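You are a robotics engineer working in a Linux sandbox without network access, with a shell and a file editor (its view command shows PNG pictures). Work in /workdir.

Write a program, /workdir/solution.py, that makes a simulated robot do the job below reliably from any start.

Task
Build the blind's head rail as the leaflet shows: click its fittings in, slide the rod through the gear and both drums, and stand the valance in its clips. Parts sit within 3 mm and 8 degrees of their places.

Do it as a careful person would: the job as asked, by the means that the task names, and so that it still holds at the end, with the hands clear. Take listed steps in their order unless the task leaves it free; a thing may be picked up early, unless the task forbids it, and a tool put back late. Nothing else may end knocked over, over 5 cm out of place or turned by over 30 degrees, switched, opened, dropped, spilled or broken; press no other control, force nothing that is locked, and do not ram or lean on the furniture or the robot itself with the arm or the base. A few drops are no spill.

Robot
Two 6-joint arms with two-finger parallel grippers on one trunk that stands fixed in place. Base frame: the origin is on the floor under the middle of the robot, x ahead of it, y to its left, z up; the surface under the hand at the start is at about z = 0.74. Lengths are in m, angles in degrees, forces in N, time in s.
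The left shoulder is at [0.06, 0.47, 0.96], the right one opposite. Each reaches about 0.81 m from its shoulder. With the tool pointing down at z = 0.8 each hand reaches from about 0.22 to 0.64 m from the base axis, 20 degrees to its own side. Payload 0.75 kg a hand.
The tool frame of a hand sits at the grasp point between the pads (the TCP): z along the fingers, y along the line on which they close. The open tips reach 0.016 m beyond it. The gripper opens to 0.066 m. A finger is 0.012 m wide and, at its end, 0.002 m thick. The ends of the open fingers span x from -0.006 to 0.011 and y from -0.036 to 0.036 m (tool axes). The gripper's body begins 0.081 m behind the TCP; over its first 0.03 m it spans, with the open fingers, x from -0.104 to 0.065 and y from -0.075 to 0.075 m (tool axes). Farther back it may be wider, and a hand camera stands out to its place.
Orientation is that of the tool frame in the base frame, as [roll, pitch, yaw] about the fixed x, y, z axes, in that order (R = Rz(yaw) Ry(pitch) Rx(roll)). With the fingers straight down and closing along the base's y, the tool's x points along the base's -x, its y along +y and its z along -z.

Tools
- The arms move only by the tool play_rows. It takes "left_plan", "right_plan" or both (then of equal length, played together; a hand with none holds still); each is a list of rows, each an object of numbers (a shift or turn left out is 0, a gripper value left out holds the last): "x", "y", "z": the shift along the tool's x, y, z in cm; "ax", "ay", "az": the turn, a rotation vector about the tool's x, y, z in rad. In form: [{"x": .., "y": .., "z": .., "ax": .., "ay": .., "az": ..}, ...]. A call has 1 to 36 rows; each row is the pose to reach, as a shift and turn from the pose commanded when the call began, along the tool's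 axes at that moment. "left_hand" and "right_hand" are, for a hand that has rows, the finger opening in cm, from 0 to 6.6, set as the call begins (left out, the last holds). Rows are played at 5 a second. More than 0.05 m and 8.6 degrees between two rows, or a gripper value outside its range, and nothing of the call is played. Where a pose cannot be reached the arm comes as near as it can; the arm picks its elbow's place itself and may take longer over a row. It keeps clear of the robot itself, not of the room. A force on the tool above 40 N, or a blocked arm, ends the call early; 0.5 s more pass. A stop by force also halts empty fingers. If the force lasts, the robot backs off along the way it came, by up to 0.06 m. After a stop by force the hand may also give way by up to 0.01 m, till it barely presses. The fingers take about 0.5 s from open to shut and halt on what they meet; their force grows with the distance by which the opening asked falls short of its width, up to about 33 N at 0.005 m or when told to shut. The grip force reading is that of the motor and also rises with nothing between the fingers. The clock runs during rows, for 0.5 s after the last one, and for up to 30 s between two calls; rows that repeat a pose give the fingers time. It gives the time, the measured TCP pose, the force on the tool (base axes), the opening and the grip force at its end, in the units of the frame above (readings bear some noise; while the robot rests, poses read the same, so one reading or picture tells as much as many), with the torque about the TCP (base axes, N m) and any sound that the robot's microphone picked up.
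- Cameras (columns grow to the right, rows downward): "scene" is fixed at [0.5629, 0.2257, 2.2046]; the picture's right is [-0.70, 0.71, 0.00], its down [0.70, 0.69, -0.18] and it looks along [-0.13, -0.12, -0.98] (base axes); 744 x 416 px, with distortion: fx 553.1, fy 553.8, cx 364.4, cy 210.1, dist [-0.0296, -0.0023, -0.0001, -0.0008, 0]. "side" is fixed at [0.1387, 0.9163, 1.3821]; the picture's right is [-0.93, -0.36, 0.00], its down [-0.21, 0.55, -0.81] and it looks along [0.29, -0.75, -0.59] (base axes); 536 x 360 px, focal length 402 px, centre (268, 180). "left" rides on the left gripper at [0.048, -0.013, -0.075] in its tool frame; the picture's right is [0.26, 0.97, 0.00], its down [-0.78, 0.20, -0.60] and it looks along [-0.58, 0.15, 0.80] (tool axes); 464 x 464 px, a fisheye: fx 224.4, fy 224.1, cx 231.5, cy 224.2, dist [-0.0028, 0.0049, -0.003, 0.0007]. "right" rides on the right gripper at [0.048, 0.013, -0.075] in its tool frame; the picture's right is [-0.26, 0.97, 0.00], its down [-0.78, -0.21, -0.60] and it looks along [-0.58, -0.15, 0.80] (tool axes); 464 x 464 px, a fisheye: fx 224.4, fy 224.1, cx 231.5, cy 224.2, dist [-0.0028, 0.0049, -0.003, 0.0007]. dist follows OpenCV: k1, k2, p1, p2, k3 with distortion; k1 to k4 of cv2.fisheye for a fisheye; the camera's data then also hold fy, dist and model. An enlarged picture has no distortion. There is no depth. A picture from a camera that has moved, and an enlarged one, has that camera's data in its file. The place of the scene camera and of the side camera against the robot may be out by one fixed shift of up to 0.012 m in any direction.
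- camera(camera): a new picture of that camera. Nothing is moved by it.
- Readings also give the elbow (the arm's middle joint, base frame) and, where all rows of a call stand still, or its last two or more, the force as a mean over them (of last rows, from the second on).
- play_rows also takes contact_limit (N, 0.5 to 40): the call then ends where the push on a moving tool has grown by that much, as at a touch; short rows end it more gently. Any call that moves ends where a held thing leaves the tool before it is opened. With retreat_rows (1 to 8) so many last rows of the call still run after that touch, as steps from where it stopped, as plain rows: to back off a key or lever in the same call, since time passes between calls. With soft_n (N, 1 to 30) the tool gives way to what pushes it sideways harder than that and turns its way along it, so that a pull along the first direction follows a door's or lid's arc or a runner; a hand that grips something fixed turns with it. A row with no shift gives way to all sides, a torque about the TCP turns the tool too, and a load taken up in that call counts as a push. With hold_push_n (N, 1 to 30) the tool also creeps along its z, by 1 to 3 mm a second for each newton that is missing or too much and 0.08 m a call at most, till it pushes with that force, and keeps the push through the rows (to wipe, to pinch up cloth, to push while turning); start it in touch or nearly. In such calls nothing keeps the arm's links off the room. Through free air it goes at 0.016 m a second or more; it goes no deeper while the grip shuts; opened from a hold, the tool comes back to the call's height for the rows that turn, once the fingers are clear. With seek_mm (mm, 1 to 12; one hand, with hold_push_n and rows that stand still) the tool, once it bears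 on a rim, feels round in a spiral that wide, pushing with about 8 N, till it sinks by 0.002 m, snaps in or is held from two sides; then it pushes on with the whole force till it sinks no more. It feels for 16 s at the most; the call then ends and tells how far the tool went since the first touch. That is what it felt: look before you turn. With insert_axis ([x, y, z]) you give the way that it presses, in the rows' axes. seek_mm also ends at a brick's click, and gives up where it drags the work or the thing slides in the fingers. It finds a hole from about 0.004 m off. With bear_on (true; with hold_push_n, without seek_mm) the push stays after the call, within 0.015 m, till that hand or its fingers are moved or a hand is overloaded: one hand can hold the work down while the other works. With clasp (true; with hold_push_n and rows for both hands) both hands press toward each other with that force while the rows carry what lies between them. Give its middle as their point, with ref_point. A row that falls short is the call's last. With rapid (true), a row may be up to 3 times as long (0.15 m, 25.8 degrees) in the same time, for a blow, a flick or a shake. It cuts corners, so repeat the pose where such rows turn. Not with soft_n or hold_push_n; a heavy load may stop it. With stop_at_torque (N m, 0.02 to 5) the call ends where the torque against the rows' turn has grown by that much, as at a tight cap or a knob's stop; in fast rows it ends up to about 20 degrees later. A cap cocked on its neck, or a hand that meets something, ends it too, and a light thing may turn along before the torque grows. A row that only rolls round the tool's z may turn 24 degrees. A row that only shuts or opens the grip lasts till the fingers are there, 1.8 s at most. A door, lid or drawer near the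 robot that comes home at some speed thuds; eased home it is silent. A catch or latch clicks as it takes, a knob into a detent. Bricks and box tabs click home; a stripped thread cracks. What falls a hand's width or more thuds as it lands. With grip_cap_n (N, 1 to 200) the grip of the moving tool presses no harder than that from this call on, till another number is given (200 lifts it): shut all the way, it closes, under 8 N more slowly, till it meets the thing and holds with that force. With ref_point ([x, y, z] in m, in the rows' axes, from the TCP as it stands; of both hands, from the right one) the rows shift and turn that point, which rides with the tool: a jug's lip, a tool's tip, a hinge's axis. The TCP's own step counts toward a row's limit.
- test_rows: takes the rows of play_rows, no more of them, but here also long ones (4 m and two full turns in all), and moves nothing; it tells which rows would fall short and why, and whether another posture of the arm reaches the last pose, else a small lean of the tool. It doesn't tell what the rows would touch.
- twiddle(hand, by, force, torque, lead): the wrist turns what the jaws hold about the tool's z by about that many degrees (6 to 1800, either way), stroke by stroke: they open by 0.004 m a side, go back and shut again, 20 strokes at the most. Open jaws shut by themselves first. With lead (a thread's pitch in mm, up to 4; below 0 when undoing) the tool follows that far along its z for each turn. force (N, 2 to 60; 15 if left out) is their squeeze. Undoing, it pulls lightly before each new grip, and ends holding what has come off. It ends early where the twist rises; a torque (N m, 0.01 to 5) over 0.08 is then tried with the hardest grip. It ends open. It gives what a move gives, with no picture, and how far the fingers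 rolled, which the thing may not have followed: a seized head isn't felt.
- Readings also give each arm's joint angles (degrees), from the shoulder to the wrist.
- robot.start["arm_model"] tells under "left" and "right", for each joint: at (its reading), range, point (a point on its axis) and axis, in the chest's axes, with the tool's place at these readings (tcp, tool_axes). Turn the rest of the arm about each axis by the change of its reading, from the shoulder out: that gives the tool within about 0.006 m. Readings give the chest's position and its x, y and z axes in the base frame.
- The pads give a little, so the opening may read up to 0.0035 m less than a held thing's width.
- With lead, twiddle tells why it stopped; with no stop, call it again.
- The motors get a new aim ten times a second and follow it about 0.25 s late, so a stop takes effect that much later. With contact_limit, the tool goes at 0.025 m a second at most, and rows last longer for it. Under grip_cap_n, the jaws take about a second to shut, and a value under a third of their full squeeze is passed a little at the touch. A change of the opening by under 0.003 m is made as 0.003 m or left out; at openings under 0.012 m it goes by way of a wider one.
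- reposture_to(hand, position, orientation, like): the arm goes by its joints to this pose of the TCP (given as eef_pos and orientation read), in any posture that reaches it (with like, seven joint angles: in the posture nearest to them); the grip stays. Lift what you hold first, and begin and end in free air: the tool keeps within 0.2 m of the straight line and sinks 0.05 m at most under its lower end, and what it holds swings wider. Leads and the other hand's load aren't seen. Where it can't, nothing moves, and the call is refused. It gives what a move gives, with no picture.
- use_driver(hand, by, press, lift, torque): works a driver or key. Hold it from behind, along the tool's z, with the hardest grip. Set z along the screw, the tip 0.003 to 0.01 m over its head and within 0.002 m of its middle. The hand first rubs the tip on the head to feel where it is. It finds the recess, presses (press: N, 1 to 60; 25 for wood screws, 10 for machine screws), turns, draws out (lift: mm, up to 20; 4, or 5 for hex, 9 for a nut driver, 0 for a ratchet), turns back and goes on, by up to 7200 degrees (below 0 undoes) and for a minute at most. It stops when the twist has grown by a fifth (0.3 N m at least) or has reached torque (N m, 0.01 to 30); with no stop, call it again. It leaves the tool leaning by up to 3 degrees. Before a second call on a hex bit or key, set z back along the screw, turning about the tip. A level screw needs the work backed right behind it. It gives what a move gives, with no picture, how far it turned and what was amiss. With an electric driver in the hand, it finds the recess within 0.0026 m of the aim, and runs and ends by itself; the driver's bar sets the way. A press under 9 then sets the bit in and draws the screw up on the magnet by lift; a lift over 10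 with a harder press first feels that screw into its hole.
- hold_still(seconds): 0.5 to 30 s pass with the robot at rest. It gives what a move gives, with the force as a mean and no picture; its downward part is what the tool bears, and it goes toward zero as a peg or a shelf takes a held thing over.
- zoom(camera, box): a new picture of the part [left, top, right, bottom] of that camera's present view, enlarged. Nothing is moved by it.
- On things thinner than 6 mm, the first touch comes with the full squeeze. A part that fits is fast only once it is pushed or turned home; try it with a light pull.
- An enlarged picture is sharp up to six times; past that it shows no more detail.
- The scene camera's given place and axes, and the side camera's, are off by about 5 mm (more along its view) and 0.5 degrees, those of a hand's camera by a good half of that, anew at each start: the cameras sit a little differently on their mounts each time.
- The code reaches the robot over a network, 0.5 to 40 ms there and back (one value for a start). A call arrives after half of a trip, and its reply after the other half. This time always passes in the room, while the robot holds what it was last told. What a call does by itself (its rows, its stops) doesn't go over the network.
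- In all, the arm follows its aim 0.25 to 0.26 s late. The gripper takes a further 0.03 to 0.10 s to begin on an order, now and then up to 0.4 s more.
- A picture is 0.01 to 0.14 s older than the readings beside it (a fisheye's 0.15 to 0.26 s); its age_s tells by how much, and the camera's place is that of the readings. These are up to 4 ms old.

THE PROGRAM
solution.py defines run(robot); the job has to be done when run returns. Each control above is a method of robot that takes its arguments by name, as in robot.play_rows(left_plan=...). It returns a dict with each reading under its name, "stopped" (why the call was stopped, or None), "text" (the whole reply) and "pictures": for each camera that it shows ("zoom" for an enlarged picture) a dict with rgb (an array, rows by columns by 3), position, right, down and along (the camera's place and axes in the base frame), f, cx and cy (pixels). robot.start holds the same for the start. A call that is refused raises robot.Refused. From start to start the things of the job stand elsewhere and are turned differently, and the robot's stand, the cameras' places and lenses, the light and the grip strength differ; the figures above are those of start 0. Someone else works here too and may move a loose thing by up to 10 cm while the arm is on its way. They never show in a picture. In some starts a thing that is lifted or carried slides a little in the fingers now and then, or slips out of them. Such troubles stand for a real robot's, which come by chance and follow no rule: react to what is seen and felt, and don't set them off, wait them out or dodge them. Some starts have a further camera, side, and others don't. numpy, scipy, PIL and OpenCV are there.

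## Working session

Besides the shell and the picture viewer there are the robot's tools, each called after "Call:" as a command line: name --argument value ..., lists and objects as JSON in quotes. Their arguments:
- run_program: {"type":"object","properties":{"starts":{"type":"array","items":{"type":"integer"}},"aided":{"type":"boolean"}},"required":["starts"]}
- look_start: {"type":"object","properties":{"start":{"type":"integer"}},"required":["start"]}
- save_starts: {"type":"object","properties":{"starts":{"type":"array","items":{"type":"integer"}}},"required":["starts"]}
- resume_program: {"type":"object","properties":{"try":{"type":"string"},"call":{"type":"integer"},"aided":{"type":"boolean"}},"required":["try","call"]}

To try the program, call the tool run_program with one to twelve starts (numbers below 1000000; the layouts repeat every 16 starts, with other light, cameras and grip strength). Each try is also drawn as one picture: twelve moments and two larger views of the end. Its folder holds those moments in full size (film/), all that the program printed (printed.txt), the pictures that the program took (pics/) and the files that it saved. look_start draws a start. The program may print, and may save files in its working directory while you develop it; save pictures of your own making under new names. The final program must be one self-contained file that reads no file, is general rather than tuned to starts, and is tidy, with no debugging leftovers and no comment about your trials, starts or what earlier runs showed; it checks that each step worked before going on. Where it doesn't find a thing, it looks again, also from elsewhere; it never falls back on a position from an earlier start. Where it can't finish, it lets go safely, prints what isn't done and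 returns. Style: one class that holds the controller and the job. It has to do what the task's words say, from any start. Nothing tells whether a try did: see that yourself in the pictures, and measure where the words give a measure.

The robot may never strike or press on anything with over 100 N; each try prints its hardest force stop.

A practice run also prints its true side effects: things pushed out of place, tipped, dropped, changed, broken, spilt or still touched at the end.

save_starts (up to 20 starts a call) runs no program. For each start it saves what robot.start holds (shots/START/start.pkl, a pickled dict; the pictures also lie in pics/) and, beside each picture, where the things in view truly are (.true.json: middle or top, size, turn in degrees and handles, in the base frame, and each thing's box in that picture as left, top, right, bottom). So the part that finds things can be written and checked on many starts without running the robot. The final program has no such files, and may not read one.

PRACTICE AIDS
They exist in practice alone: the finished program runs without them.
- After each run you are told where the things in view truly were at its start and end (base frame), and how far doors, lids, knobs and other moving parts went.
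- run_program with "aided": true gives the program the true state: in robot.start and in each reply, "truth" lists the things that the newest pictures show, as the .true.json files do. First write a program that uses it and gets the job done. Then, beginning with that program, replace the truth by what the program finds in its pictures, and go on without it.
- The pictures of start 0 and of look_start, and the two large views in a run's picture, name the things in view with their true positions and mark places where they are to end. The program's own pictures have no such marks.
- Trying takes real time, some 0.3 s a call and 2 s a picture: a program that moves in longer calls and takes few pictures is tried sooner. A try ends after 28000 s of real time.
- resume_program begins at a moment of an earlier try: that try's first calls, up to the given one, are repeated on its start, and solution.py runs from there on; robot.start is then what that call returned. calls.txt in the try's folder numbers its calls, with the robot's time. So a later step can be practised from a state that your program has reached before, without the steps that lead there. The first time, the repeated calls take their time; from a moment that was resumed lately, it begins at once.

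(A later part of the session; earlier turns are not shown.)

Call:
run_program --starts '[71,76,95,92,66,58]' --aided true

```text
start 71: the program ran to its end; ended at 535 s after 234 calls; force stops 0; side effects: none; picture: runs/035_start71/film.png
truly, at the start (base frame, m): head rail middle [0.419, 0.262, 0.761], turned -93.0 degrees; ladder drum middle [0.514, 0.694, 0.753], turned -117.0 degrees; ladder drum middle [0.217, 0.447, 0.753], turned -149.0 degrees; tilt rod middle [0.492, 0.26, 0.759], turned -90.0 degrees; valance middle [0.535, 0.26, 0.772], turned -90.0 degrees; tilt gear middle [0.398, 0.559, 0.753], turned 176.0 degrees; cord lock middle [0.286, 0.123, 0.756], turned 5.0 degrees; drum cradle middle [0.44, 0.662, 0.757], turned -118.0 degrees; drum cover middle [0.614, -0.03, 0.75], turned 56.0 degrees; end plate middle [0.425, -0.077, 0.745], turned -170.0 degrees; drum cradle middle [0.323, 0.593, 0.757], turned 31.0 degrees; drum cover middle [0.337, -0.067, 0.75], turned -100.0 degrees; end plate middle [0.251, -0.098, 0.745], turned 127.0 degrees; valance clip middle [0.258, -0.004, 0.748], turned 124.0 degrees; valance clip middle [0.589, 0.278, 0.748], turned 95.0 degrees; valance clip middle [0.233, 0.139, 0.748], turned -169.0 degrees
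truly, at the end (base frame, m): head rail middle [0.419, 0.26, 0.761], turned -92.0 degrees; ladder drum middle [0.514, 0.694, 0.753], turned -117.0 degrees; ladder drum middle [0.217, 0.447, 0.753], turned -149.0 degrees; tilt rod middle [0.492, 0.26, 0.759], turned -90.0 degrees; valance middle [0.535, 0.26, 0.772], turned -90.0 degrees; tilt gear middle [0.398, 0.559, 0.753], turned 176.0 degrees; cord lock middle [0.286, 0.123, 0.756], turned 5.0 degrees; drum cradle middle [0.44, 0.662, 0.757], turned -118.0 degrees; drum cover middle [0.614, -0.03, 0.75], turned 56.0 degrees; end plate middle [0.411, 0.048, 0.762], turned -92.0 degrees; drum cradle middle [0.323, 0.593, 0.757], turned 31.0 degrees; drum cover middle [0.337, -0.067, 0.75], turned -100.0 degrees; end plate middle [0.428, 0.473, 0.762], turned 87.0 degrees; valance clip middle [0.258, -0.004, 0.748], turned 124.0 degrees; valance clip middle [0.589, 0.278, 0.748], turned 95.0 degrees; valance clip middle [0.233, 0.139, 0.748], turned -169.0 degrees
While fitting the right end plate: the fingers missed the end plate.
While fitting the right end plate: it does not click this way up.

start 76: the program ran to its end; ended at 533 s after 224 calls; force stops 0; side effects: none; picture: runs/035_start76/film.png
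truly, at the start (base frame, m): head rail middle [0.47, 0.16, 0.761], turned -90.0 degrees; ladder drum middle [0.265, 0.219, 0.753], turned 76.0 degrees; ladder drum middle [0.343, 0.387, 0.757], turned 104.0 degrees; tilt rod middle [0.554, 0.206, 0.759], turned -80.0 degrees; valance middle [0.597, 0.214, 0.772], turned -80.0 degrees; tilt gear middle [0.374, 0.496, 0.753], turned 97.0 degrees; cord lock middle [0.303, 0.018, 0.756], turned -82.0 degrees; drum cradle middle [0.442, 0.577, 0.757], turned 76.0 degrees; drum cover middle [0.38, -0.04, 0.75], turned 94.0 degrees; end plate middle [0.554, -0.086, 0.745], turned -126.0 degrees; drum cradle middle [0.458, 0.491, 0.757], turned 120.0 degrees; drum cover middle [0.521, -0.165, 0.75], turned -74.0 degrees; end plate middle [0.39, -0.142, 0.745], turned -131.0 degrees; valance clip middle [0.469, 0.423, 0.748], turned -113.0 degrees; valance clip middle [0.379, 0.075, 0.748], turned -107.0 degrees; valance clip middle [0.302, -0.152, 0.748], turned -74.0 degrees
truly, at the end (base frame, m): head rail middle [0.458, 0.153, 0.761], turned -89.0 degrees; ladder drum middle [0.265, 0.219, 0.753], turned 76.0 degrees; ladder drum middle [0.343, 0.387, 0.757], turned 104.0 degrees; tilt rod middle [0.554, 0.206, 0.759], turned -80.0 degrees; valance middle [0.597, 0.214, 0.772], turned -80.0 degrees; tilt gear middle [0.374, 0.496, 0.753], turned 97.0 degrees; cord lock middle [0.303, 0.018, 0.756], turned -82.0 degrees; drum cradle middle [0.442, 0.577, 0.757], turned 76.0 degrees; drum cover middle [0.38, -0.04, 0.75], turned 94.0 degrees; end plate middle [0.46, -0.06, 0.762], turned -89.0 degrees; drum cradle middle [0.458, 0.491, 0.757], turned 120.0 degrees; drum cover middle [0.521, -0.165, 0.75], turned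 -74.0 degrees; end plate middle [0.456, 0.365, 0.762], turned 91.0 degrees; valance clip middle [0.469, 0.423, 0.748], turned -113.0 degrees; valance clip middle [0.379, 0.075, 0.748], turned -107.0 degrees; valance clip middle [0.302, -0.152, 0.748], turned -74.0 degrees
While fitting the left end plate: it does not click this way up.
While fitting the left end plate: the end plate is not where it was.

start 95: the program ran to its end; ended at 712 s after 297 calls; force stops 0; side effects: none; picture: runs/035_start95/film.png
truly, at the start (base frame, m): head rail middle [0.425, 0.131, 0.761], turned -90.0 degrees; ladder drum middle [0.278, 0.01, 0.753], turned -136.0 degrees; ladder drum middle [0.205, 0.35, 0.753], turned -94.0 degrees; tilt rod middle [0.505, 0.243, 0.759], turned -84.0 degrees; valance middle [0.548, 0.248, 0.772], turned -84.0 degrees; tilt gear middle [0.262, 0.453, 0.753], turned 147.0 degrees; cord lock middle [0.33, -0.036, 0.756], turned -103.0 degrees; drum cradle middle [0.241, 0.583, 0.757], turned 118.0 degrees; drum cover middle [0.245, -0.118, 0.75], turned 102.0 degrees; end plate middle [0.34, -0.125, 0.745], turned 166.0 degrees; drum cradle middle [0.372, 0.676, 0.757], turned 81.0 degrees; drum cover middle [0.563, -0.266, 0.75], turned 53.0 degrees; end plate middle [0.321, -0.207, 0.745], turned -78.0 degrees; valance clip middle [0.443, 0.522, 0.748], turned 127.0 degrees; valance clip middle [0.354, 0.349, 0.748], turned -103.0 degrees; valance clip middle [0.356, 0.231, 0.748], turned 10.0 degrees
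truly, at the end (base frame, m): head rail middle [0.423, 0.132, 0.761], turned -90.0 degrees; ladder drum middle [0.278, 0.01, 0.753], turned -136.0 degrees; ladder drum middle [0.205, 0.35, 0.753], turned -94.0 degrees; tilt rod middle [0.505, 0.243, 0.759], turned -84.0 degrees; valance middle [0.548, 0.248, 0.772], turned -84.0 degrees; tilt gear middle [0.262, 0.453, 0.753], turned 147.0 degrees; cord lock middle [0.33, -0.036, 0.756], turned -103.0 degrees; drum cradle middle [0.241, 0.583, 0.757], turned 118.0 degrees; drum cover middle [0.245, -0.118, 0.75], turned 102.0 degrees; end plate middle [0.424, -0.08, 0.762], turned 91.0 degrees; drum cradle middle [0.372, 0.676, 0.757], turned 81.0 degrees; drum cover middle [0.563, -0.266, 0.75], turned 53.0 degrees; end plate middle [0.422, 0.345, 0.762], turned 90.0 degrees; valance clip middle [0.443, 0.522, 0.748], turned 127.0 degrees; valance clip middle [0.354, 0.349, 0.748], turned -103.0 degrees; valance clip middle [0.356, 0.231, 0.748], turned 10.0 degrees
While fitting the left end plate: it does not click this way up.
While fitting the left end plate: it does not click this way up.

start 92: the program ran to its end; ended at 725 s after 315 calls; force stops 0; side effects: none; picture: runs/035_start92/film.png
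truly, at the start (base frame, m): head rail middle [0.47, 0.16, 0.761], turned -90.0 degrees; ladder drum middle [0.265, 0.219, 0.753], turned 76.0 degrees; ladder drum middle [0.343, 0.387, 0.757], turned 104.0 degrees; tilt rod middle [0.554, 0.206, 0.759], turned -80.0 degrees; valance middle [0.597, 0.214, 0.772], turned -80.0 degrees; tilt gear middle [0.374, 0.496, 0.753], turned 97.0 degrees; cord lock middle [0.303, 0.018, 0.756], turned -82.0 degrees; drum cradle middle [0.442, 0.577, 0.757], turned 76.0 degrees; drum cover middle [0.38, -0.04, 0.75], turned 94.0 degrees; end plate middle [0.554, -0.086, 0.745], turned -126.0 degrees; drum cradle middle [0.458, 0.491, 0.757], turned 120.0 degrees; drum cover middle [0.521, -0.165, 0.75], turned -74.0 degrees; end plate middle [0.39, -0.142, 0.745], turned -131.0 degrees; valance clip middle [0.469, 0.423, 0.748], turned -113.0 degrees; valance clip middle [0.379, 0.075, 0.748], turned -107.0 degrees; valance clip middle [0.302, -0.152, 0.748], turned -74.0 degrees
truly, at the end (base frame, m): head rail middle [0.46, 0.153, 0.761], turned -89.0 degrees; ladder drum middle [0.265, 0.219, 0.753], turned 76.0 degrees; ladder drum middle [0.343, 0.387, 0.757], turned 104.0 degrees; tilt rod middle [0.554, 0.206, 0.759], turned -80.0 degrees; valance middle [0.597, 0.214, 0.772], turned -80.0 degrees; tilt gear middle [0.374, 0.496, 0.753], turned 97.0 degrees; cord lock middle [0.303, 0.018, 0.756], turned -82.0 degrees; drum cradle middle [0.442, 0.577, 0.757], turned 76.0 degrees; drum cover middle [0.38, -0.04, 0.75], turned 94.0 degrees; end plate middle [0.455, 0.365, 0.762], turned -89.0 degrees; drum cradle middle [0.458, 0.491, 0.757], turned 120.0 degrees; drum cover middle [0.521, -0.165, 0.75], turned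 -74.0 degrees; end plate middle [0.464, -0.06, 0.762], turned -89.0 degrees; valance clip middle [0.469, 0.423, 0.748], turned -113.0 degrees; valance clip middle [0.379, 0.075, 0.748], turned -107.0 degrees; valance clip middle [0.302, -0.152, 0.748], turned -74.0 degrees
While fitting the left end plate: it does not click this way up.
While fitting the left end plate: it does not click this way up.

start 66: the program ran to its end; ended at 769 s after 337 calls; force stops 0; side effects: none; picture: runs/035_start66/film.png
truly, at the start (base frame, m): head rail middle [0.518, 0.245, 0.761], turned -90.0 degrees; ladder drum middle [0.308, 0.348, 0.753], turned 124.0 degrees; ladder drum middle [0.301, 0.587, 0.753], turned 116.0 degrees; tilt rod middle [0.595, 0.229, 0.759], turned -89.0 degrees; valance middle [0.638, 0.23, 0.772], turned -89.0 degrees; tilt gear middle [0.659, 0.51, 0.753], turned 76.0 degrees; cord lock middle [0.466, -0.087, 0.756], turned -53.0 degrees; drum cradle middle [0.441, 0.692, 0.757], turned 148.0 degrees; drum cover middle [0.322, -0.144, 0.75], turned 132.0 degrees; end plate middle [0.642, -0.085, 0.745], turned 7.0 degrees; drum cradle middle [0.352, 0.687, 0.757], turned -159.0 degrees; drum cover middle [0.328, 0.029, 0.75], turned 22.0 degrees; end plate middle [0.358, 0.128, 0.745], turned 96.0 degrees; valance clip middle [0.329, 0.221, 0.748], turned 20.0 degrees; valance clip middle [0.423, 0.567, 0.748], turned -25.0 degrees; valance clip middle [0.448, 0.326, 0.751], turned -21.0 degrees
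truly, at the end (base frame, m): head rail middle [0.513, 0.247, 0.761], turned -90.0 degrees; ladder drum middle [0.308, 0.348, 0.753], turned 124.0 degrees; ladder drum middle [0.301, 0.587, 0.753], turned 116.0 degrees; tilt rod middle [0.595, 0.229, 0.759], turned -89.0 degrees; valance middle [0.638, 0.23, 0.772], turned -89.0 degrees; tilt gear middle [0.659, 0.51, 0.753], turned 76.0 degrees; cord lock middle [0.466, -0.087, 0.756], turned -53.0 degrees; drum cradle middle [0.441, 0.692, 0.757], turned 148.0 degrees; drum cover middle [0.322, -0.144, 0.75], turned 132.0 degrees; end plate middle [0.514, 0.035, 0.762], turned -89.0 degrees; drum cradle middle [0.352, 0.687, 0.757], turned -159.0 degrees; drum cover middle [0.328, 0.029, 0.75], turned 22.0 degrees; end plate middle [0.512, 0.46, 0.762], turned -90.0 degrees; valance clip middle [0.329, 0.221, 0.748], turned 20.0 degrees; valance clip middle [0.423, 0.567, 0.748], turned -25.0 degrees; valance clip middle [0.448, 0.326, 0.751], turned -21.0 degrees
While fitting the left end plate: it does not click this way up.
While fitting the right end plate: it does not click this way up.

start 58: the program ran to its end; ended at 549 s after 251 calls; force stops 0; side effects: none; picture: runs/035_start58/film.png
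truly, at the start (base frame, m): head rail middle [0.532, 0.064, 0.761], turned -91.0 degrees; ladder drum middle [0.338, 0.43, 0.753], turned -56.0 degrees; ladder drum middle [0.462, 0.119, 0.753], turned 122.0 degrees; tilt rod middle [0.592, 0.11, 0.759], turned -90.0 degrees; valance middle [0.635, 0.11, 0.772], turned -90.0 degrees; tilt gear middle [0.507, 0.631, 0.753], turned 46.0 degrees; cord lock middle [0.425, -0.017, 0.756], turned -142.0 degrees; drum cradle middle [0.408, 0.377, 0.757], turned -22.0 degrees; drum cover middle [0.427, -0.179, 0.75], turned 18.0 degrees; end plate middle [0.339, -0.235, 0.745], turned -136.0 degrees; drum cradle middle [0.508, 0.415, 0.757], turned 117.0 degrees; drum cover middle [0.648, -0.185, 0.75], turned 170.0 degrees; end plate middle [0.344, -0.112, 0.745], turned 37.0 degrees; valance clip middle [0.687, 0.195, 0.748], turned -71.0 degrees; valance clip middle [0.324, 0.221, 0.748], turned 131.0 degrees; valance clip middle [0.317, 0.177, 0.748], turned -125.0 degrees
truly, at the end (base frame, m): head rail middle [0.531, 0.025, 0.761], turned -90.0 degrees; ladder drum middle [0.338, 0.43, 0.753], turned -56.0 degrees; ladder drum middle [0.462, 0.119, 0.753], turned 122.0 degrees; tilt rod middle [0.592, 0.11, 0.759], turned -90.0 degrees; valance middle [0.635, 0.11, 0.772], turned -90.0 degrees; tilt gear middle [0.507, 0.631, 0.753], turned 46.0 degrees; cord lock middle [0.425, -0.017, 0.756], turned -142.0 degrees; drum cradle middle [0.408, 0.377, 0.757], turned -22.0 degrees; drum cover middle [0.335, -0.156, 0.75], turned 66.0 degrees; end plate middle [0.533, 0.237, 0.762], turned -90.0 degrees; drum cradle middle [0.508, 0.415, 0.757], turned 117.0 degrees; drum cover middle [0.648, -0.185, 0.75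], turned 170.0 degrees; end plate middle [0.53, -0.188, 0.762], turned -90.0 degrees; valance clip middle [0.687, 0.195, 0.748], turned -71.0 degrees; valance clip middle [0.324, 0.221, 0.748], turned 131.0 degrees; valance clip middle [0.317, 0.177, 0.748], turned -125.0 degrees
While fitting the right end plate: it does not click this way up.
```

```bash
cd /workdir && grep -B14 -A8 "fingers missed" runs/035_start71/log.txt | cut -c1-170; echo; grep -B22 -A10 "not where" runs/035_start76/log.txt | cut -c1-170; echo; grep -E "NOTE|ROOM|cove .*->" runs/035_start58/log.txt | cut -c1-170; for s in 71 76 95 92 66 58; do echo == $s; grep -E "INSERT|offset|TROUBLE|seated|SHIFT plat held" runs/035_start$s/log.txt | sed -E 's/^ *[0-9.]+ c[0-9]+ +//; s/offset \[ *[^ ]+ +[^ ]+ +([^] ]+) *\].*/\1/; s/INSERT.*/INS/; s/seated.*/ok/' | tr '\n' '|' | sed -E 's/ +/ /g'; echo; done
```

```text
 190.3 c77   sink 1 [ 0.7 -0.5 11.2] -> [-0.3 -0.7  1.4  0.   0.   0.1] 0.69
 190.3 c77   offset [ 0.8 -0.2  0.4] [-0.   0.   0.1]
 192.2 c78   SOUND heard: snap
 192.2 c78   bear 22 [-0.5  0.  -1.4  0.1 -0.1 -0. ]
 193.1 c79   offset [ 0.9 -0.8 -0.8] [0.  0.1 0. ]
 194.4 c80   fingers 25.8 -> 25.8
 196.7 c82   look19 rail65[-1.5 -0.2  0.5] plat69[-1.9 -1.   0.9] gear59 rest58 vala92
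 196.7 c82   seated True [-212.2    0.1    3.5] [-0.6 -0.1 -0.5]
 196.7 c82 CHECKPOINT s9 rail [418.  260.6 740. ]
 196.7 c82 PICK plat right w51 o66 tw0 legs2 cost3.2 [425.1 -78.6 745.5] z [ 6.   1.1 -7.9]
 215.7 c86   look20 plat68[-0.2  0.7  0.1] cove62[-0.7  0.6  0.2] rail52
 220.0 c88   sink 1 [-0.2  1.3 14.4] -> [ 0.4  0.2  1.6  0.3 -0.3 -0.3] 0.69
 222.8 c90   fingers 0.0 -> 0.0
 224.3 c91   fingers 66.0 -> 65.9
 224.3 c91 TROUBLE the fingers missed the end plate
 228.5 c93 INSPECT plat [425.7 -78.8 740. ]
 235.2 c95   look21 vala85[0.1 0.7 1.2] lock54[0.  0.8 0.8] cove76
 235.2 c97   NOTE plat [425.9 -78.8 745.5] -> [484.8 -42.8 745.5] up [-1.  0.  0.] f0.62 c0.70 m4.4
 235.2 c98   look22 plat65[ 0.  -0.  -0.2] vala88[ 0.2 -0.1 -0.5] cove67 rest63
 235.2 c98   -> True
 235.2 c98 PICK plat right w51 o66 tw0 legs2 cost3.3 [484.9 -42.8 745.5] z [ 6.9  1.3 -7.1]
 242.6 c100   look23 plat72[-0.   0.6  0.4] cove67[0.2 0.5 0.6] vala70
 246.8 c102   sink 1 [ 0.4 -1.  14.3] -> [0.2 1.2 0.2 0.2 0.2 0.2] 0.66

 220.0 c81   in hand [-0.2  0.1  0.2 -0.1 -0.4  0.4]
 220.0 c81 INSERT plat on rail release26 z [-1.4 -0.  -9.9]
 225.8 c83   look18 rail69[ 0.   0.9 -0.1] plat51[-0.2  0.  -0. ] crad61 crad68 boar68
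 228.2 c85   look19 plat58[ 0.1  0.  -0.1] rail50[ 0.8 -0.4  1. ] crad57 clip74
 230.4 c86   sink 1 [-0.9  0.4  9.5] -> [-0.9  0.3  0.8  0.1  0.1  0. ] 0.62
 230.4 c86   offset [-0.3 -0.9 31.8] [-0.1  0.1  0. ]
 232.1 c88   look20 plat52[ 0.   0.  -0.1] rail45[-0.3  0.1  0.3] clip72 crad68 rod70
 234.4 c89   sink 1 [-0.4  0.6  9.6] -> [ 0.1 -0.1  1.1  0.   0.1 -0.1] 0.62
 234.4 c89   offset [0.1 0.1 0.1] [-0.1  0.  -0.1]
 236.3 c90   bear 22 [-0.2  0.3 -1.3  0.  -0.  -0.1]
 239.2 c92   bear 30 [ 0.2  0.1 -0.4 -0.  -0.1  0. ]
 242.0 c94   bear 36 [ 0.1  0.2 -0.4 -0.  -0.1  0. ]
 242.9 c95   offset [-0.1 -0.2 -1. ] [ 0.1 -0.1 -0. ]
 242.9 c95 TROUBLE it does not click this way up
 247.1 c97 PUT plat [369.9  21.7 776.7]
 252.7 c99   look21 plat62[-0.   0.   0.1] rail67[-0.6 -0.7 -0.2] lock55 boar62
 257.0 c101   sink 1 [0.5 0.4 9.8] -> [ 0.3  0.6  1.7 -0.  -0.   0.2] 0.69
 258.3 c102   fingers 27.0 -> 26.8
 260.8 c103 SURVEY
 270.9 c115   lost []
 270.9 c115 PICK plat right w51 o66 tw0 legs3 cost4.7 [ 391.1 -142.1  745.5] z [  0.   0. -10.]
 294.1 c118   look22 plat1[-0.7  0.1  1.4] rail65[-0.8  0.6  1.5] clip74 cove90
 294.1 c118 TROUBLE the end plate is not where it was
 297.1 c120 INSPECT plat [ 391.2 -142.1  740. ]
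 299.4 c122   look23 rail60[0.2 0.3 0.3] lock68[0.2 0.3 0.1] vala58
 299.4 c124   NOTE plat [ 391.1 -142.1  745.5] -> [ 379.2 -232.8  745.5] up [-1.  0.  0.] f0.65 c0.88 m4.7
 299.4 c125   look24 plat72[-0.2 -0.  -0. ] rail53[-0.2  0.4  0.1] cove75 clip85
 299.4 c125   -> True
 299.4 c125 PICK plat right w51 o66 tw0 legs2 cost4.1 [ 378.7 -233.2  745.5] z [-4.2 -4.4 -7.9]
 308.7 c127   look25 plat77[-0.1 -0.4 -1. ]
 315.1 c131   sink 3 [-0.6  0.1 13.6] -> [-0.4 -0.5  1.1 -0.4  0.2  0. ] 0.66
 316.4 c132   fingers 0.0 -> 49.8
 319.3 c134   look26 plat81[0.6 0.6 1.6]

 316.4 c133   NOTE cove [ 425.9 -180.8  749.9] -> [ 334.1 -157.9  749.9] up [-0. -0.  1.] f0.70 c0.88 m6.1
== 71
INS|32.9|0.4|-0.8|ok|TROUBLE the fingers missed the end plate|INS|36.7|36.8|33.4|3.5|-0.9|TROUBLE it does not click this way up|INS|36.6|29.2|2.1|0.2|ok|
== 76
INS|31.8|0.1|-1.|TROUBLE it does not click this way up|TROUBLE the end plate is not where it was|INS|29.5|1.2|0.4|ok|SHIFT plat held [-0. 0.2 -0.9 0.2 -1.6 0.1]|INS|31.2|0.7|-0.5|ok|
== 95
INS|SHIFT plat held [-0.4 -0.1 3.4 0.2 -0.2 -0.1]|30.2|-0.1|-1.3|TROUBLE it does not click this way up|INS|30.2|-0.4|-0.6|TROUBLE it does not click this way up|INS|30.8|-0.4|-1.7|ok|INS|33.1|1.|-0.6|ok|
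== 92
INS|32.1|4.|-1.1|TROUBLE it does not click this way up|SHIFT plat held [-0.5 0. -0.4 0.1 1.5 0.2]|INS|36.3|29.5|SHIFT plat held [ 0.9 0. -0.1 -0.1 3.1 0.4]|-0.6|-1.4|TROUBLE it does not click this way up|SHIFT plat held [ 0.2 -0.5 0.2 0. 1.9 -0.1]|INS|30.2|0.8|-0.5|ok|INS|29.8|0.5|-0.9|ok|
== 66
SHIFT plat held [ 0.2 0. -1.9 0.7 -2.2 0.2]|INS|35.7|35.7|36.1|30.|-0.1|-0.6|TROUBLE it does not click this way up|SHIFT plat held [-1.8 0.4 3.1 0.3 0.7 -0.1]|INS|31.8|0.8|-0.4|ok|SHIFT plat held [ 1.5 0.5 0.4 -0. 3.8 -0.1]|SHIFT plat held [-0.2 -0.1 -1.2 -0.1 -6.8 -0.1]|INS|33.4|1.5|2.1|1.5|1.1|TROUBLE it does not click this way up|SHIFT plat held [ 1.5 0.1 3.7 0.1 0.6 -0.2]|SHIFT plat held [ 0.6 0.1 -2. 0.4 1.8 0.2]|INS|34.9|34.9|31.3|1.|-0.7|ok|
== 58
INS|30.3|1.8|0.6|ok|INS|SHIFT plat held [-1.2 0.1 1.7 -0.6 -4.4 0.4]|SHIFT plat held [ 2.3 -0.1 7.3 0.7 5.9 -0. ]|31.5|1.3|2.6|1.4|-0.5|TROUBLE it does not click this way up|SHIFT plat held [-0.4 -0.1 3.1 -0.4 0.6 -0.3]|INS|31.|3.1|1.1|ok|
```

```bash
cd /workdir && mkdir -p bak/src_ctx12a && cp src/* bak/src_ctx12a/ && for n in 120 125 130 135 140; do echo $n $(cat src/[a-y]_*.py | awk -v n=$n 'length>n' | wc -l); done; cat mk.py; cat src/a_geom.py src/b_fit.py
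```

```text
120 72
125 34
130 17
135 6
140 2
import sys,glob
def source(extra=()): return ''.join(open(f).read() for f in sorted(glob.glob('/workdir/src/[a-y]_*.py')))+''.join('\n\n'+open(f).read() for f in extra)
if __name__=='__main__': open('/workdir/solution.py','w').write(source(sys.argv[1:]))
import contextlib
import itertools
import math
from types import SimpleNamespace as Record

import cv2
import numpy as np
from scipy.spatial import ConvexHull
from scipy.spatial.transform import Rotation

MM = 0.001
DEG = math.pi / 180
X, Y, Z = np.eye(3)


# ---------------------------------------------------------------- rigid poses

def unit(v):
    return v / (np.linalg.norm(v, axis=-1, keepdims=True) + 1e-12)


def rotation(vector):
    return cv2.Rodrigues(np.asarray(vector, float))[0]


def rotvec(matrix):
    sine = 0.5 * np.array([matrix[2, 1] - matrix[1, 2], matrix[0, 2] - matrix[2, 0], matrix[1, 0] - matrix[0, 1]])
    size, cosine = math.sqrt(sine @ sine), 0.5 * (matrix[0, 0] + matrix[1, 1] + matrix[2, 2] - 1)
    if cosine < -0.9:
        return Rotation.from_matrix(matrix[:3, :3]).as_rotvec()
    return sine * (math.atan2(size, cosine) / size) if size > 1e-12 else sine


def pose(position=(0, 0, 0), axes=None):
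    out = np.eye(4)
    out[:3, 3] = position
    if axes is not None:
        out[:3, :3] = axes
    return out


def shift(x=0.0, y=0.0, z=0.0):
    """A shift given in mm."""
    return pose((x * MM, y * MM, z * MM))


def turn(axis, degrees):
    return pose(axes=rotation(axis * degrees * DEG))


def inverse(frame):
    return pose(-frame[:3, :3].T @ frame[:3, 3], frame[:3, :3].T)


def apply(frame, points):
    return np.asarray(points) @ frame[:3, :3].T + frame[:3, 3]


def nudge(frame, step):
    """The frame shifted by step[:3] and turned about its own origin by step[3:], both in the outer axes."""
    return pose(frame[:3, 3] + step[:3], rotation(step[3:]) @ frame[:3, :3])


def gap(goal, frame):
    """The step that nudges the frame onto the goal."""
    return np.concatenate([goal[:3, 3] - frame[:3, 3], rotvec(goal[:3, :3] @ frame[:3, :3].T)])


def cross_matrix(v):
    return np.array([[0, -v[2], v[1]], [v[2], 0, -v[0]], [-v[1], v[0], 0]])


# ---------------------------------------------------------------- solids made of convex pieces (corners in mm)

def box(xs, ys, zs):
    return np.array([(x, y, z) for x in xs for y in ys for z in zs], float)


def prism(span, outline):
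    """An outline in (y, z), drawn out along x."""
    return np.array([(x, y, z) for x in span for y, z in outline], float)


def barrel(profile, y=0.0, z=0.0, sides=24):
    """A round piece along x, from a list of (x, radius)."""
    angles = np.arange(sides) * 2 * math.pi / sides
    return np.array([(x, y + r * math.sin(a), z + r * math.cos(a)) for x, r in profile for a in angles])


def mirrored(piece, x=1, y=1):
    return piece * np.array([x, y, 1.0])


def piece_depths(body, points):
    """For each point and piece, how far the point lies outside the piece (below zero: inside)."""
    return np.maximum.reduceat(points @ body.planes[:, :3].T + body.planes[:, 3], body.starts, axis=1)


def solid(pieces, fillet=0.0, spacing=1.0):
    """A body with the planes of its pieces and with samples along the edges that a camera can show."""
    planes, starts, edges, corners, splits = [], [], [], [], []
    for piece in pieces:
        piece = np.asarray(piece, float) * MM
        hull = ConvexHull(piece)
        starts.append(len(planes))
        for plane in hull.equations:
            if all(plane[:3] @ other[:3] < 1 - 1e-7 for other in planes[starts[-1]:]):
                planes.append(plane)
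        for face, others in enumerate(hull.neighbors):
            for k, other in enumerate(others):
                first, second = hull.equations[face, :3], hull.equations[other, :3]
                if other > face and first @ second < 1 - 1e-7:
                    edges.append((np.delete(hull.simplices[face], k) + len(corners), first, second))
        corners.extend(piece)
        splits.append(len(corners))
    corners = np.array(corners)
    rows = []
    for (a, b), first, second in edges:
        count = max(1, int(np.linalg.norm(corners[b] - corners[a]) / (spacing * MM)))
        rows += [(a, b, (k + 0.5) / count, *first, *second) for k in range(count)]
    rows = np.array(rows)
    body = Record(planes=np.array(planes), starts=np.array(starts), corners=corners, splits=splits[:-1], spacing=spacing * MM)
    ends, part = rows[:, :2].astype(int), rows[:, 2:3]
    points = corners[ends[:, 0]] * (1 - part) + corners[ends[:, 1]] * part
    along, first, second = unit(corners[ends[:, 1]] - corners[ends[:, 0]]), rows[:, 3:6], rows[:, 6:9]
    across = np.cross(along, first)
    filled = sum(piece_depths(body, points + 0.1 * MM * (math.cos(a) * first + math.sin(a) * across)).min(1) < 0
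                 for a in (np.arange(16) + 0.5) * math.pi / 8)
    sharp = (first * second).sum(1) < 0.9
    keep = np.where(sharp, (filled != 8) & (filled < 15), filled <= 8)
    body.points, body.along, body.first, body.second = points[keep], along[keep], first[keep], second[keep]
    body.ends, body.part = ends[keep], part[keep]
    body.sharp, body.hollow = sharp[keep], filled[keep] > 8
    body.fillet = np.where(body.sharp & ~body.hollow, fillet * MM, 0.0)[:, None]
    body.rank = (np.arange(keep.sum()) * 0.6180339887) % 1
    body.low, body.high = corners.min(0), corners.max(0)
    body.centre, body.radius = (body.low + body.high) / 2, np.linalg.norm(body.high - body.low) / 2
    return body


def clearance(points, obstacles, most=0.02):
    """How far each point lies from the obstacles, a list of (body, pose), up to a limit."""
    room, low, high = np.full(len(points), most), points.min(0), points.max(0)
    for body, frame in obstacles:
        centre = apply(frame, body.centre)
        if np.linalg.norm(centre - np.clip(centre, low, high)) < body.radius + most:
            local = (points - frame[:3, 3]) @ frame[:3, :3]
            near = ((local > body.low - most) & (local < body.high + most)).all(1)
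            if near.any():
                room[near] = np.minimum(room[near], piece_depths(body, local[near]).min(1))
    return room


def blocked(body, eye, points):
    """Which sight lines from the eye to the points (both in the body's frame) pass through the body."""
    out = np.zeros(len(points), bool)
    rays = points - eye
    with np.errstate(divide='ignore', invalid='ignore'):
        a, b = (body.low - eye) / rays, (body.high - eye) / rays
        near = np.maximum(np.minimum(a, b).max(1), 0) < np.minimum(np.maximum(a, b).min(1), 1)
        if near.any():
            slope = rays[near].astype(np.float32) @ body.planes[:, :3].T.astype(np.float32) + np.float32(1e-12)
            cut = -(body.planes[:, :3] @ eye + body.planes[:, 3]).astype(np.float32) / slope
            enter = np.maximum.reduceat(np.where(slope < 0, cut, 0), body.starts, axis=1)
            leave = np.minimum.reduceat(np.where(slope > 0, cut, 1), body.starts, axis=1)
            out[near] = (np.maximum(enter, 0) < np.minimum(leave, 1)).any(1)
    return out


# ---------------------------------------------------------------- cameras

def camera_pose(picture):
    axes = np.array([picture['right'], picture['down'], picture['along']], float).T
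    u, _, vt = np.linalg.svd(axes)
    return pose(picture['position'], u @ vt)


def project(picture, points):
    """Pixels of points that are given in the camera's frame."""
    x, y, z = points[..., 0], points[..., 1], points[..., 2]
    model, k = picture.get('model'), picture.get('dist')
    if model == 'fisheye':
        r = np.hypot(x, y) + 1e-12
        angle = np.arctan2(r, z)
        a2 = angle * angle
        scale = angle * (1 + a2 * (k[0] + a2 * (k[1] + a2 * (k[2] + a2 * k[3])))) / r
        x, y = x * scale, y * scale
    else:
        z = np.maximum(z, 1e-4)
        x, y = x / z, y / z
        if k is not None:
            r2 = np.minimum(x * x + y * y, 2.0)
            gain = 1 + r2 * (k[0] + r2 * (k[1] + r2 * k[4]))
            x, y = (x * gain + 2 * k[2] * x * y + k[3] * (r2 + 2 * x * x),
                    y * gain + k[2] * (r2 + 2 * y * y) + 2 * k[3] * x * y)
    return np.stack([picture['f'] * x + picture['cx'] - 0.5,
                     picture.get('fy', picture['f']) * y + picture['cy'] - 0.5], -1)


def in_picture(picture, points, pixels, margin=4):
    height, width = picture['rgb'].shape[:2]
    inside = ((pixels[..., 0] > margin) & (pixels[..., 0] < width - 1 - margin) & (pixels[..., 1] > margin)
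              & (pixels[..., 1] < height - 1 - margin) & (points[..., 2] > 0.01))
    if picture.get('model') == 'fisheye':
        inside &= np.hypot(pixels[..., 0] - picture['cx'], pixels[..., 1] - picture['cy']) < 1.04 * picture['f']
    return inside


def sample(image, pixels):
    pixels = np.asarray(pixels, np.float32)
    flat = pixels.reshape(-1, 1, 2) if pixels.ndim == 2 else pixels
    out = cv2.remap(image, flat[..., 0], flat[..., 1], cv2.INTER_LINEAR, borderMode=cv2.BORDER_REPLICATE)
    return out[:, 0] if pixels.ndim == 2 else out


# ---------------------------------------------------------------- fitting the edges of solids to a picture

def prepare(picture):
    """Adds the smoothed picture and its colour gradients, scaled so that 1 is a faint edge."""
    if 'slopes' not in picture:
        raw = np.asarray(picture['rgb'], np.float32)
        smooth = cv2.GaussianBlur(raw, (0, 0), 0.8)
        slopes = [cv2.Sobel(smooth, cv2.CV_32F, 1 - k, k, scale=0.125) for k in (0, 1)]
        size = np.sqrt((slopes[0] ** 2 + slopes[1] ** 2).mean(2))
        noise = float(np.percentile(size[::3, ::3], 35))
        picture.update(smooth=smooth, slopes=slopes,
                       faint=0.4 + 2.0 * noise + 0.012 * cv2.blur(smooth.mean(2), (5, 5)))
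    return picture


def edge_samples(picture, items, index, step=3.0, most=500):
    """The visible edge samples of one of the items, a list of (body, its pose in the camera's frame)."""
    body, frame = items[index][:2]
    eye = inverse(frame)[:3, 3]
    sight = eye - body.points
    first, second = (sight * body.first).sum(1), (sight * body.second).sum(1)
    distance = np.linalg.norm(sight, axis=1)
    outline = first * second < 0
    density = body.spacing * picture['f'] / distance / step
    chosen = np.flatnonzero((outline | (body.sharp & (first > 0))) & (body.rank < density))
    seen = apply(frame, body.points[chosen])
    chosen = chosen[in_picture(picture, seen, project(picture, seen))]
    if len(chosen) > 2 * most:
        chosen = chosen[body.rank[chosen] < np.minimum(density[chosen], 1) * 2 * most / len(chosen)]
    sight, n1, n2 = unit(sight[chosen]), body.first[chosen], body.second[chosen]
    outward = unit(np.cross(body.along[chosen], sight))
    outward *= np.sign((outward * (n1 + n2)).sum(1, keepdims=True) + 1e-12)
    probes = apply(frame, body.points[chosen] + 0.3 * MM * sight + 0.05 * MM * unit(n1 + n2))
    clear = np.ones(len(chosen), bool)
    for other, place, *_ in items:
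        back = inverse(place)
        clear[clear] = ~blocked(other, back[:3, 3], apply(back, probes[clear]))
    clear &= np.linalg.norm(np.cross(body.along[chosen], sight), axis=1) > 0.3
    bulge = np.where(outline[chosen, None], outward, unit(n1 + n2))
    core = (n1 + n2) / np.maximum(1 + (n1 * n2).sum(1, keepdims=True), 0.5)
    points = body.points[chosen] + body.fillet[chosen] * (bulge - core)
    weight = np.where(body.hollow[chosen], 0.4, np.where(outline[chosen], 1.0, 0.6))
    chosen = chosen[clear]
    return Record(index=chosen, points=points[clear], along=body.along[chosen], outward=outward[clear],
                  weight=weight[clear], outline=outline[chosen] & ~body.hollow[chosen])


def edge_geometry(picture, frame, edges):
    """Pixels, outward normals in the picture, and how a nudge of the pose moves each sample along its normal."""
    points = apply(frame, edges.points)
    pixels = project(picture, points)
    rates = np.stack([project(picture, points + 1e-6 * axis) - pixels for axis in (X, Y, Z)], -1) * 1e6
    tangent = unit(np.einsum('nij,nj->ni', rates, edges.along @ frame[:3, :3].T))
    normal = np.stack([-tangent[:, 1], tangent[:, 0]], -1)
    pull = np.einsum('ni,nij->nj', normal, rates)
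    sign = np.sign((pull * (edges.outward @ frame[:3, :3].T)).sum(1, keepdims=True) + 1e-12)
    pull *= sign
    return pixels, normal * sign, np.hstack([pull, np.cross(points - frame[:3, 3], pull)])


def edge_profiles(picture, pixels, normal, reach):
    """How clearly the picture shows an edge of each sample's direction, pixel by pixel along its normal."""
    offsets = np.arange(-reach, reach + 1, dtype=np.float32)
    spots = pixels[:, None] + offsets[None, :, None] * normal[:, None]
    gx, gy = (np.mean([sample(slope, spots + run * normal[:, None, ::-1] * (1, -1)) for run in range(-4, 5, 2)], axis=0)
              for slope in picture['slopes'])
    nx, ny = normal[:, None, :1].astype(np.float32), normal[:, None, 1:].astype(np.float32)
    across = np.sqrt(((gx * nx + gy * ny) ** 2).mean(2))
    along = np.sqrt(((gy * nx - gx * ny) ** 2).mean(2))
    strength = (np.maximum(across - 1.2 * along, 0) / sample(picture['faint'], spots))[:, 1:-1]
    left, middle, right = across[:, :-2], across[:, 1:-1], across[:, 2:]
    peak = (middle >= left) & (middle > right)
    fine = 0.5 * (left - right) / np.minimum(left - 2 * middle + right, -1e-6)
    quality = strength ** 2 / (0.25 + strength ** 2) * (0.7 + 0.3 * np.tanh(strength / 4))
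    return offsets[1:-1] + np.clip(fine, -0.5, 0.5), np.where(peak, quality, 0)


def match_edges(picture, items, frames, samples, reach):
    """For all samples: the candidate edges, and the rates by which the items' nudges move the samples."""
    rows, offsets, qualities = [], [], []
    for k, (frame, edges) in enumerate(zip(frames, samples)):
        if len(edges.points):
            pixels, normal, rates = edge_geometry(picture, frame, edges)
            offset, quality = edge_profiles(picture, pixels, normal, reach)
            row = np.zeros((len(rates), 6 * len(frames)))
            row[:, 6 * k:6 * k + 6] = rates
            rows.append(row)
            offsets.append(offset)
            qualities.append(quality)
    return np.vstack(rows), np.vstack(offsets), np.vstack(qualities)


def best_match(offsets, qualities, moved, width):
    miss = offsets - moved[:, None]
    support = qualities * np.exp(-0.5 * (miss / width) ** 2)
    best = support.argmax(1)[:, None]
    return np.take_along_axis(miss, best, 1)[:, 0], np.take_along_axis(support, best, 1)[:, 0]


def fit_edges(picture, items, count, spread, search=True, trust=0.05):
    """Fits the first `count` items to the picture; the others only hide things.

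    `spread` maps independent unit errors to the items' nudges. The result holds the fitted poses, the
    information that the picture gives on their nudges, and for each item the share of its edges that were found.
    """
    prepare(picture)
    start = [item[1] for item in items[:count]]

    def placed(errors):
        steps = (spread @ errors).reshape(-1, 6)
        return [nudge(frame, step) for frame, step in zip(start, steps)]

    def visible(frames, step, most):
        scene = [(item[0], frame) for item, frame in zip(items, frames)] + list(items[count:])
        return [edge_samples(picture, scene, k, step, most) for k in range(count)]

    def descend(errors, rates, offsets, qualities, weight, widths):
        change = np.zeros(len(errors))
        for width in widths:
            miss, support = best_match(offsets, qualities, rates @ change, width)
            pull = weight * support / (support + 0.25) * trust * 4 / width ** 2
            change += np.linalg.solve(rates.T @ (rates * pull[:, None]) + np.eye(len(errors)),
                                      rates.T @ (pull * miss) - errors - change)
        miss, support = best_match(offsets, qualities, rates @ change, widths[-1])
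        merit = (weight * support).sum() * trust * 4 - 0.5 * (errors + change) @ (errors + change)
        return errors + change, merit

    guesses = [np.zeros(spread.shape[1])]
    samples = visible(start, 5.0, 160)
    if sum(len(edges.points) for edges in samples) < 8:
        return None
    if search:
        guesses += coarse_guesses(picture, start, samples, spread)
    outcomes = []
    for errors in guesses:
        frames = placed(errors)
        if errors.any():
            samples = visible(frames, 5.0, 160)
        if sum(len(edges.points) for edges in samples) >= 8:
            weight = np.concatenate([edges.weight for edges in samples])
            for reach, widths in ((9, (3.0, 2.5, 2.0)), (5, (1.6, 1.2, 1.0))):
                rates, offsets, qualities = match_edges(picture, items, placed(errors), samples, reach)
                errors, merit = descend(errors, rates @ spread, offsets, qualities, weight, widths)
            outcomes.append((merit, errors))
    errors = max(outcomes, key=lambda outcome: outcome[0])[1]
    samples = visible(placed(errors), 2.5, 450)
    weight = np.concatenate([edges.weight for edges in samples])
    if len(weight) < 8:
        return None
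    for widths in ((1.2, 1.0, 0.8), (0.8, 0.7, 0.7)):
        rates, offsets, qualities = match_edges(picture, items, placed(errors), samples, 4)
        before = errors
        errors, _ = descend(errors, rates @ spread, offsets, qualities, weight, widths)
    miss, support = best_match(offsets, qualities, rates @ spread @ (errors - before), 0.8)
    pull = weight * support / (support + 0.25) * trust * 4 / 0.7 ** 2
    owner = np.concatenate([np.full(len(edges.points), k) for k, edges in enumerate(samples)])
    amount = np.bincount(owner, weight, count)
    return Record(frames=placed(errors), errors=errors, information=rates.T @ (rates * pull[:, None]),
                  gradient=rates.T @ (pull * miss), amount=amount, samples=samples, miss=miss, support=support,
                  found=np.bincount(owner, weight * support, count) / np.maximum(amount, 1e-9))


def direction_maps(picture, window, cell):
    """For eight directions: how clearly each cell of the window shows an edge that runs that way."""
    gx, gy = (slope[window] for slope in picture['slopes'])
    xx, yy, xy = (a[..., 0] * b[..., 0] + a[..., 1] * b[..., 1] + a[..., 2] * b[..., 2]
                  for a, b in ((gx, gx), (gy, gy), (gx, gy)))
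    size = np.hypot(xx - yy, 2 * xy) + np.float32(1e-6)
    strength = size / (3 * picture['faint'][window] ** 2)
    quality = strength / (3 + strength) * (0.6 + 0.4 * strength / (40 + strength))
    cosine, sine = (xx - yy) / size, 2 * xy / size
    maps = []
    for k in range(8):
        match = np.maximum(cosine * np.float32(math.cos(k * math.pi / 4)) + sine * np.float32(math.sin(k * math.pi / 4)), 0)
        maps.append(cv2.dilate(quality * match * match, np.ones((cell, cell), np.uint8), anchor=(0, 0))[::cell, ::cell])
    return np.stack(maps, -1)


def coarse_guesses(picture, frames, samples, spread, keep=3):
    """Errors within the spread under which the samples fall near edges of their own direction."""
    pixels, normals, rates = [], [], []
    for k, (frame, edges) in enumerate(zip(frames, samples)):
        if len(edges.points):
            here, normal, _ = edge_geometry(picture, frame, edges)
            steps = [project(picture, apply(nudge(frame, 1e-5 * step), edges.points)) - here for step in np.eye(6)]
            pixels.append(here)
            normals.append(normal)
            rates.append(np.stack(steps, -1) * 1e5 @ spread[6 * k:6 * k + 6])
    pixels, normals, rates = np.vstack(pixels), np.vstack(normals), np.vstack(rates)
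    weight = np.concatenate([edges.weight for edges in samples]).astype(np.float32)
    _, sizes, axes = np.linalg.svd(rates.reshape(-1, rates.shape[2]) / math.sqrt(len(rates)), full_matrices=False)
    axes, sizes = axes[sizes > 0.3], sizes[sizes > 0.3]
    if not len(sizes) or sizes[0] < 0.8:
        return []
    rates = (rates @ axes.T).astype(np.float32)
    reach = min(3.5 * sizes[0] + 6, 120)
    left, top = np.maximum(pixels.min(0) - reach, 0).astype(int)
    right, bottom = (pixels.max(0) + reach).astype(int)
    cell = 2 if sizes[0] > 4 else 1
    maps = direction_maps(picture, (slice(top, bottom), slice(left, right)), cell)
    direction = np.rint(np.arctan2(normals[:, 1], normals[:, 0]) * 8 / math.pi).astype(int)[:, None] % 8
    base = ((pixels - (left, top) + 0.5) / cell).astype(np.float32)
    random = np.random.default_rng(0)
    crowd = random.normal(size=(1500, len(sizes))) * 1.25
    for width in np.geomspace(max(sizes[0] / 3.5, 1.8), 1.3, 4):
        span = 2 * int(0.7 * width / cell + 0.5) + 1
        field = cv2.GaussianBlur(cv2.dilate(maps, np.ones((span, span), np.uint8)), (0, 0), 0.6 * width / cell)
        field -= 0.5 * cv2.blur(field, (4 * span + 5, 4 * span + 5))
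        u, v = (np.clip(base[:, k:k + 1] + rates[:, k] @ (crowd.T / cell).astype(np.float32), 0,
                        field.shape[1 - k] - 1).astype(np.int32) for k in (0, 1))
        merit = weight @ field[v, u, direction] / weight.sum() - 0.002 * (crowd ** 2).sum(1)
        order, leaders = np.argsort(-merit)[:300], []
        while len(order) and len(leaders) < 10:
            leaders.append(crowd[order[0]])
            order = order[np.linalg.norm((crowd[order] - leaders[-1]) * sizes, axis=1) > 1.5 * width]
        scatter = np.minimum(0.8 * width / sizes, 0.8)
        crowd = np.vstack([leaders] + [leader + random.normal(size=(90, len(sizes))) * scatter for leader in leaders])
    return [leader @ axes for leader in leaders[:keep]]
```

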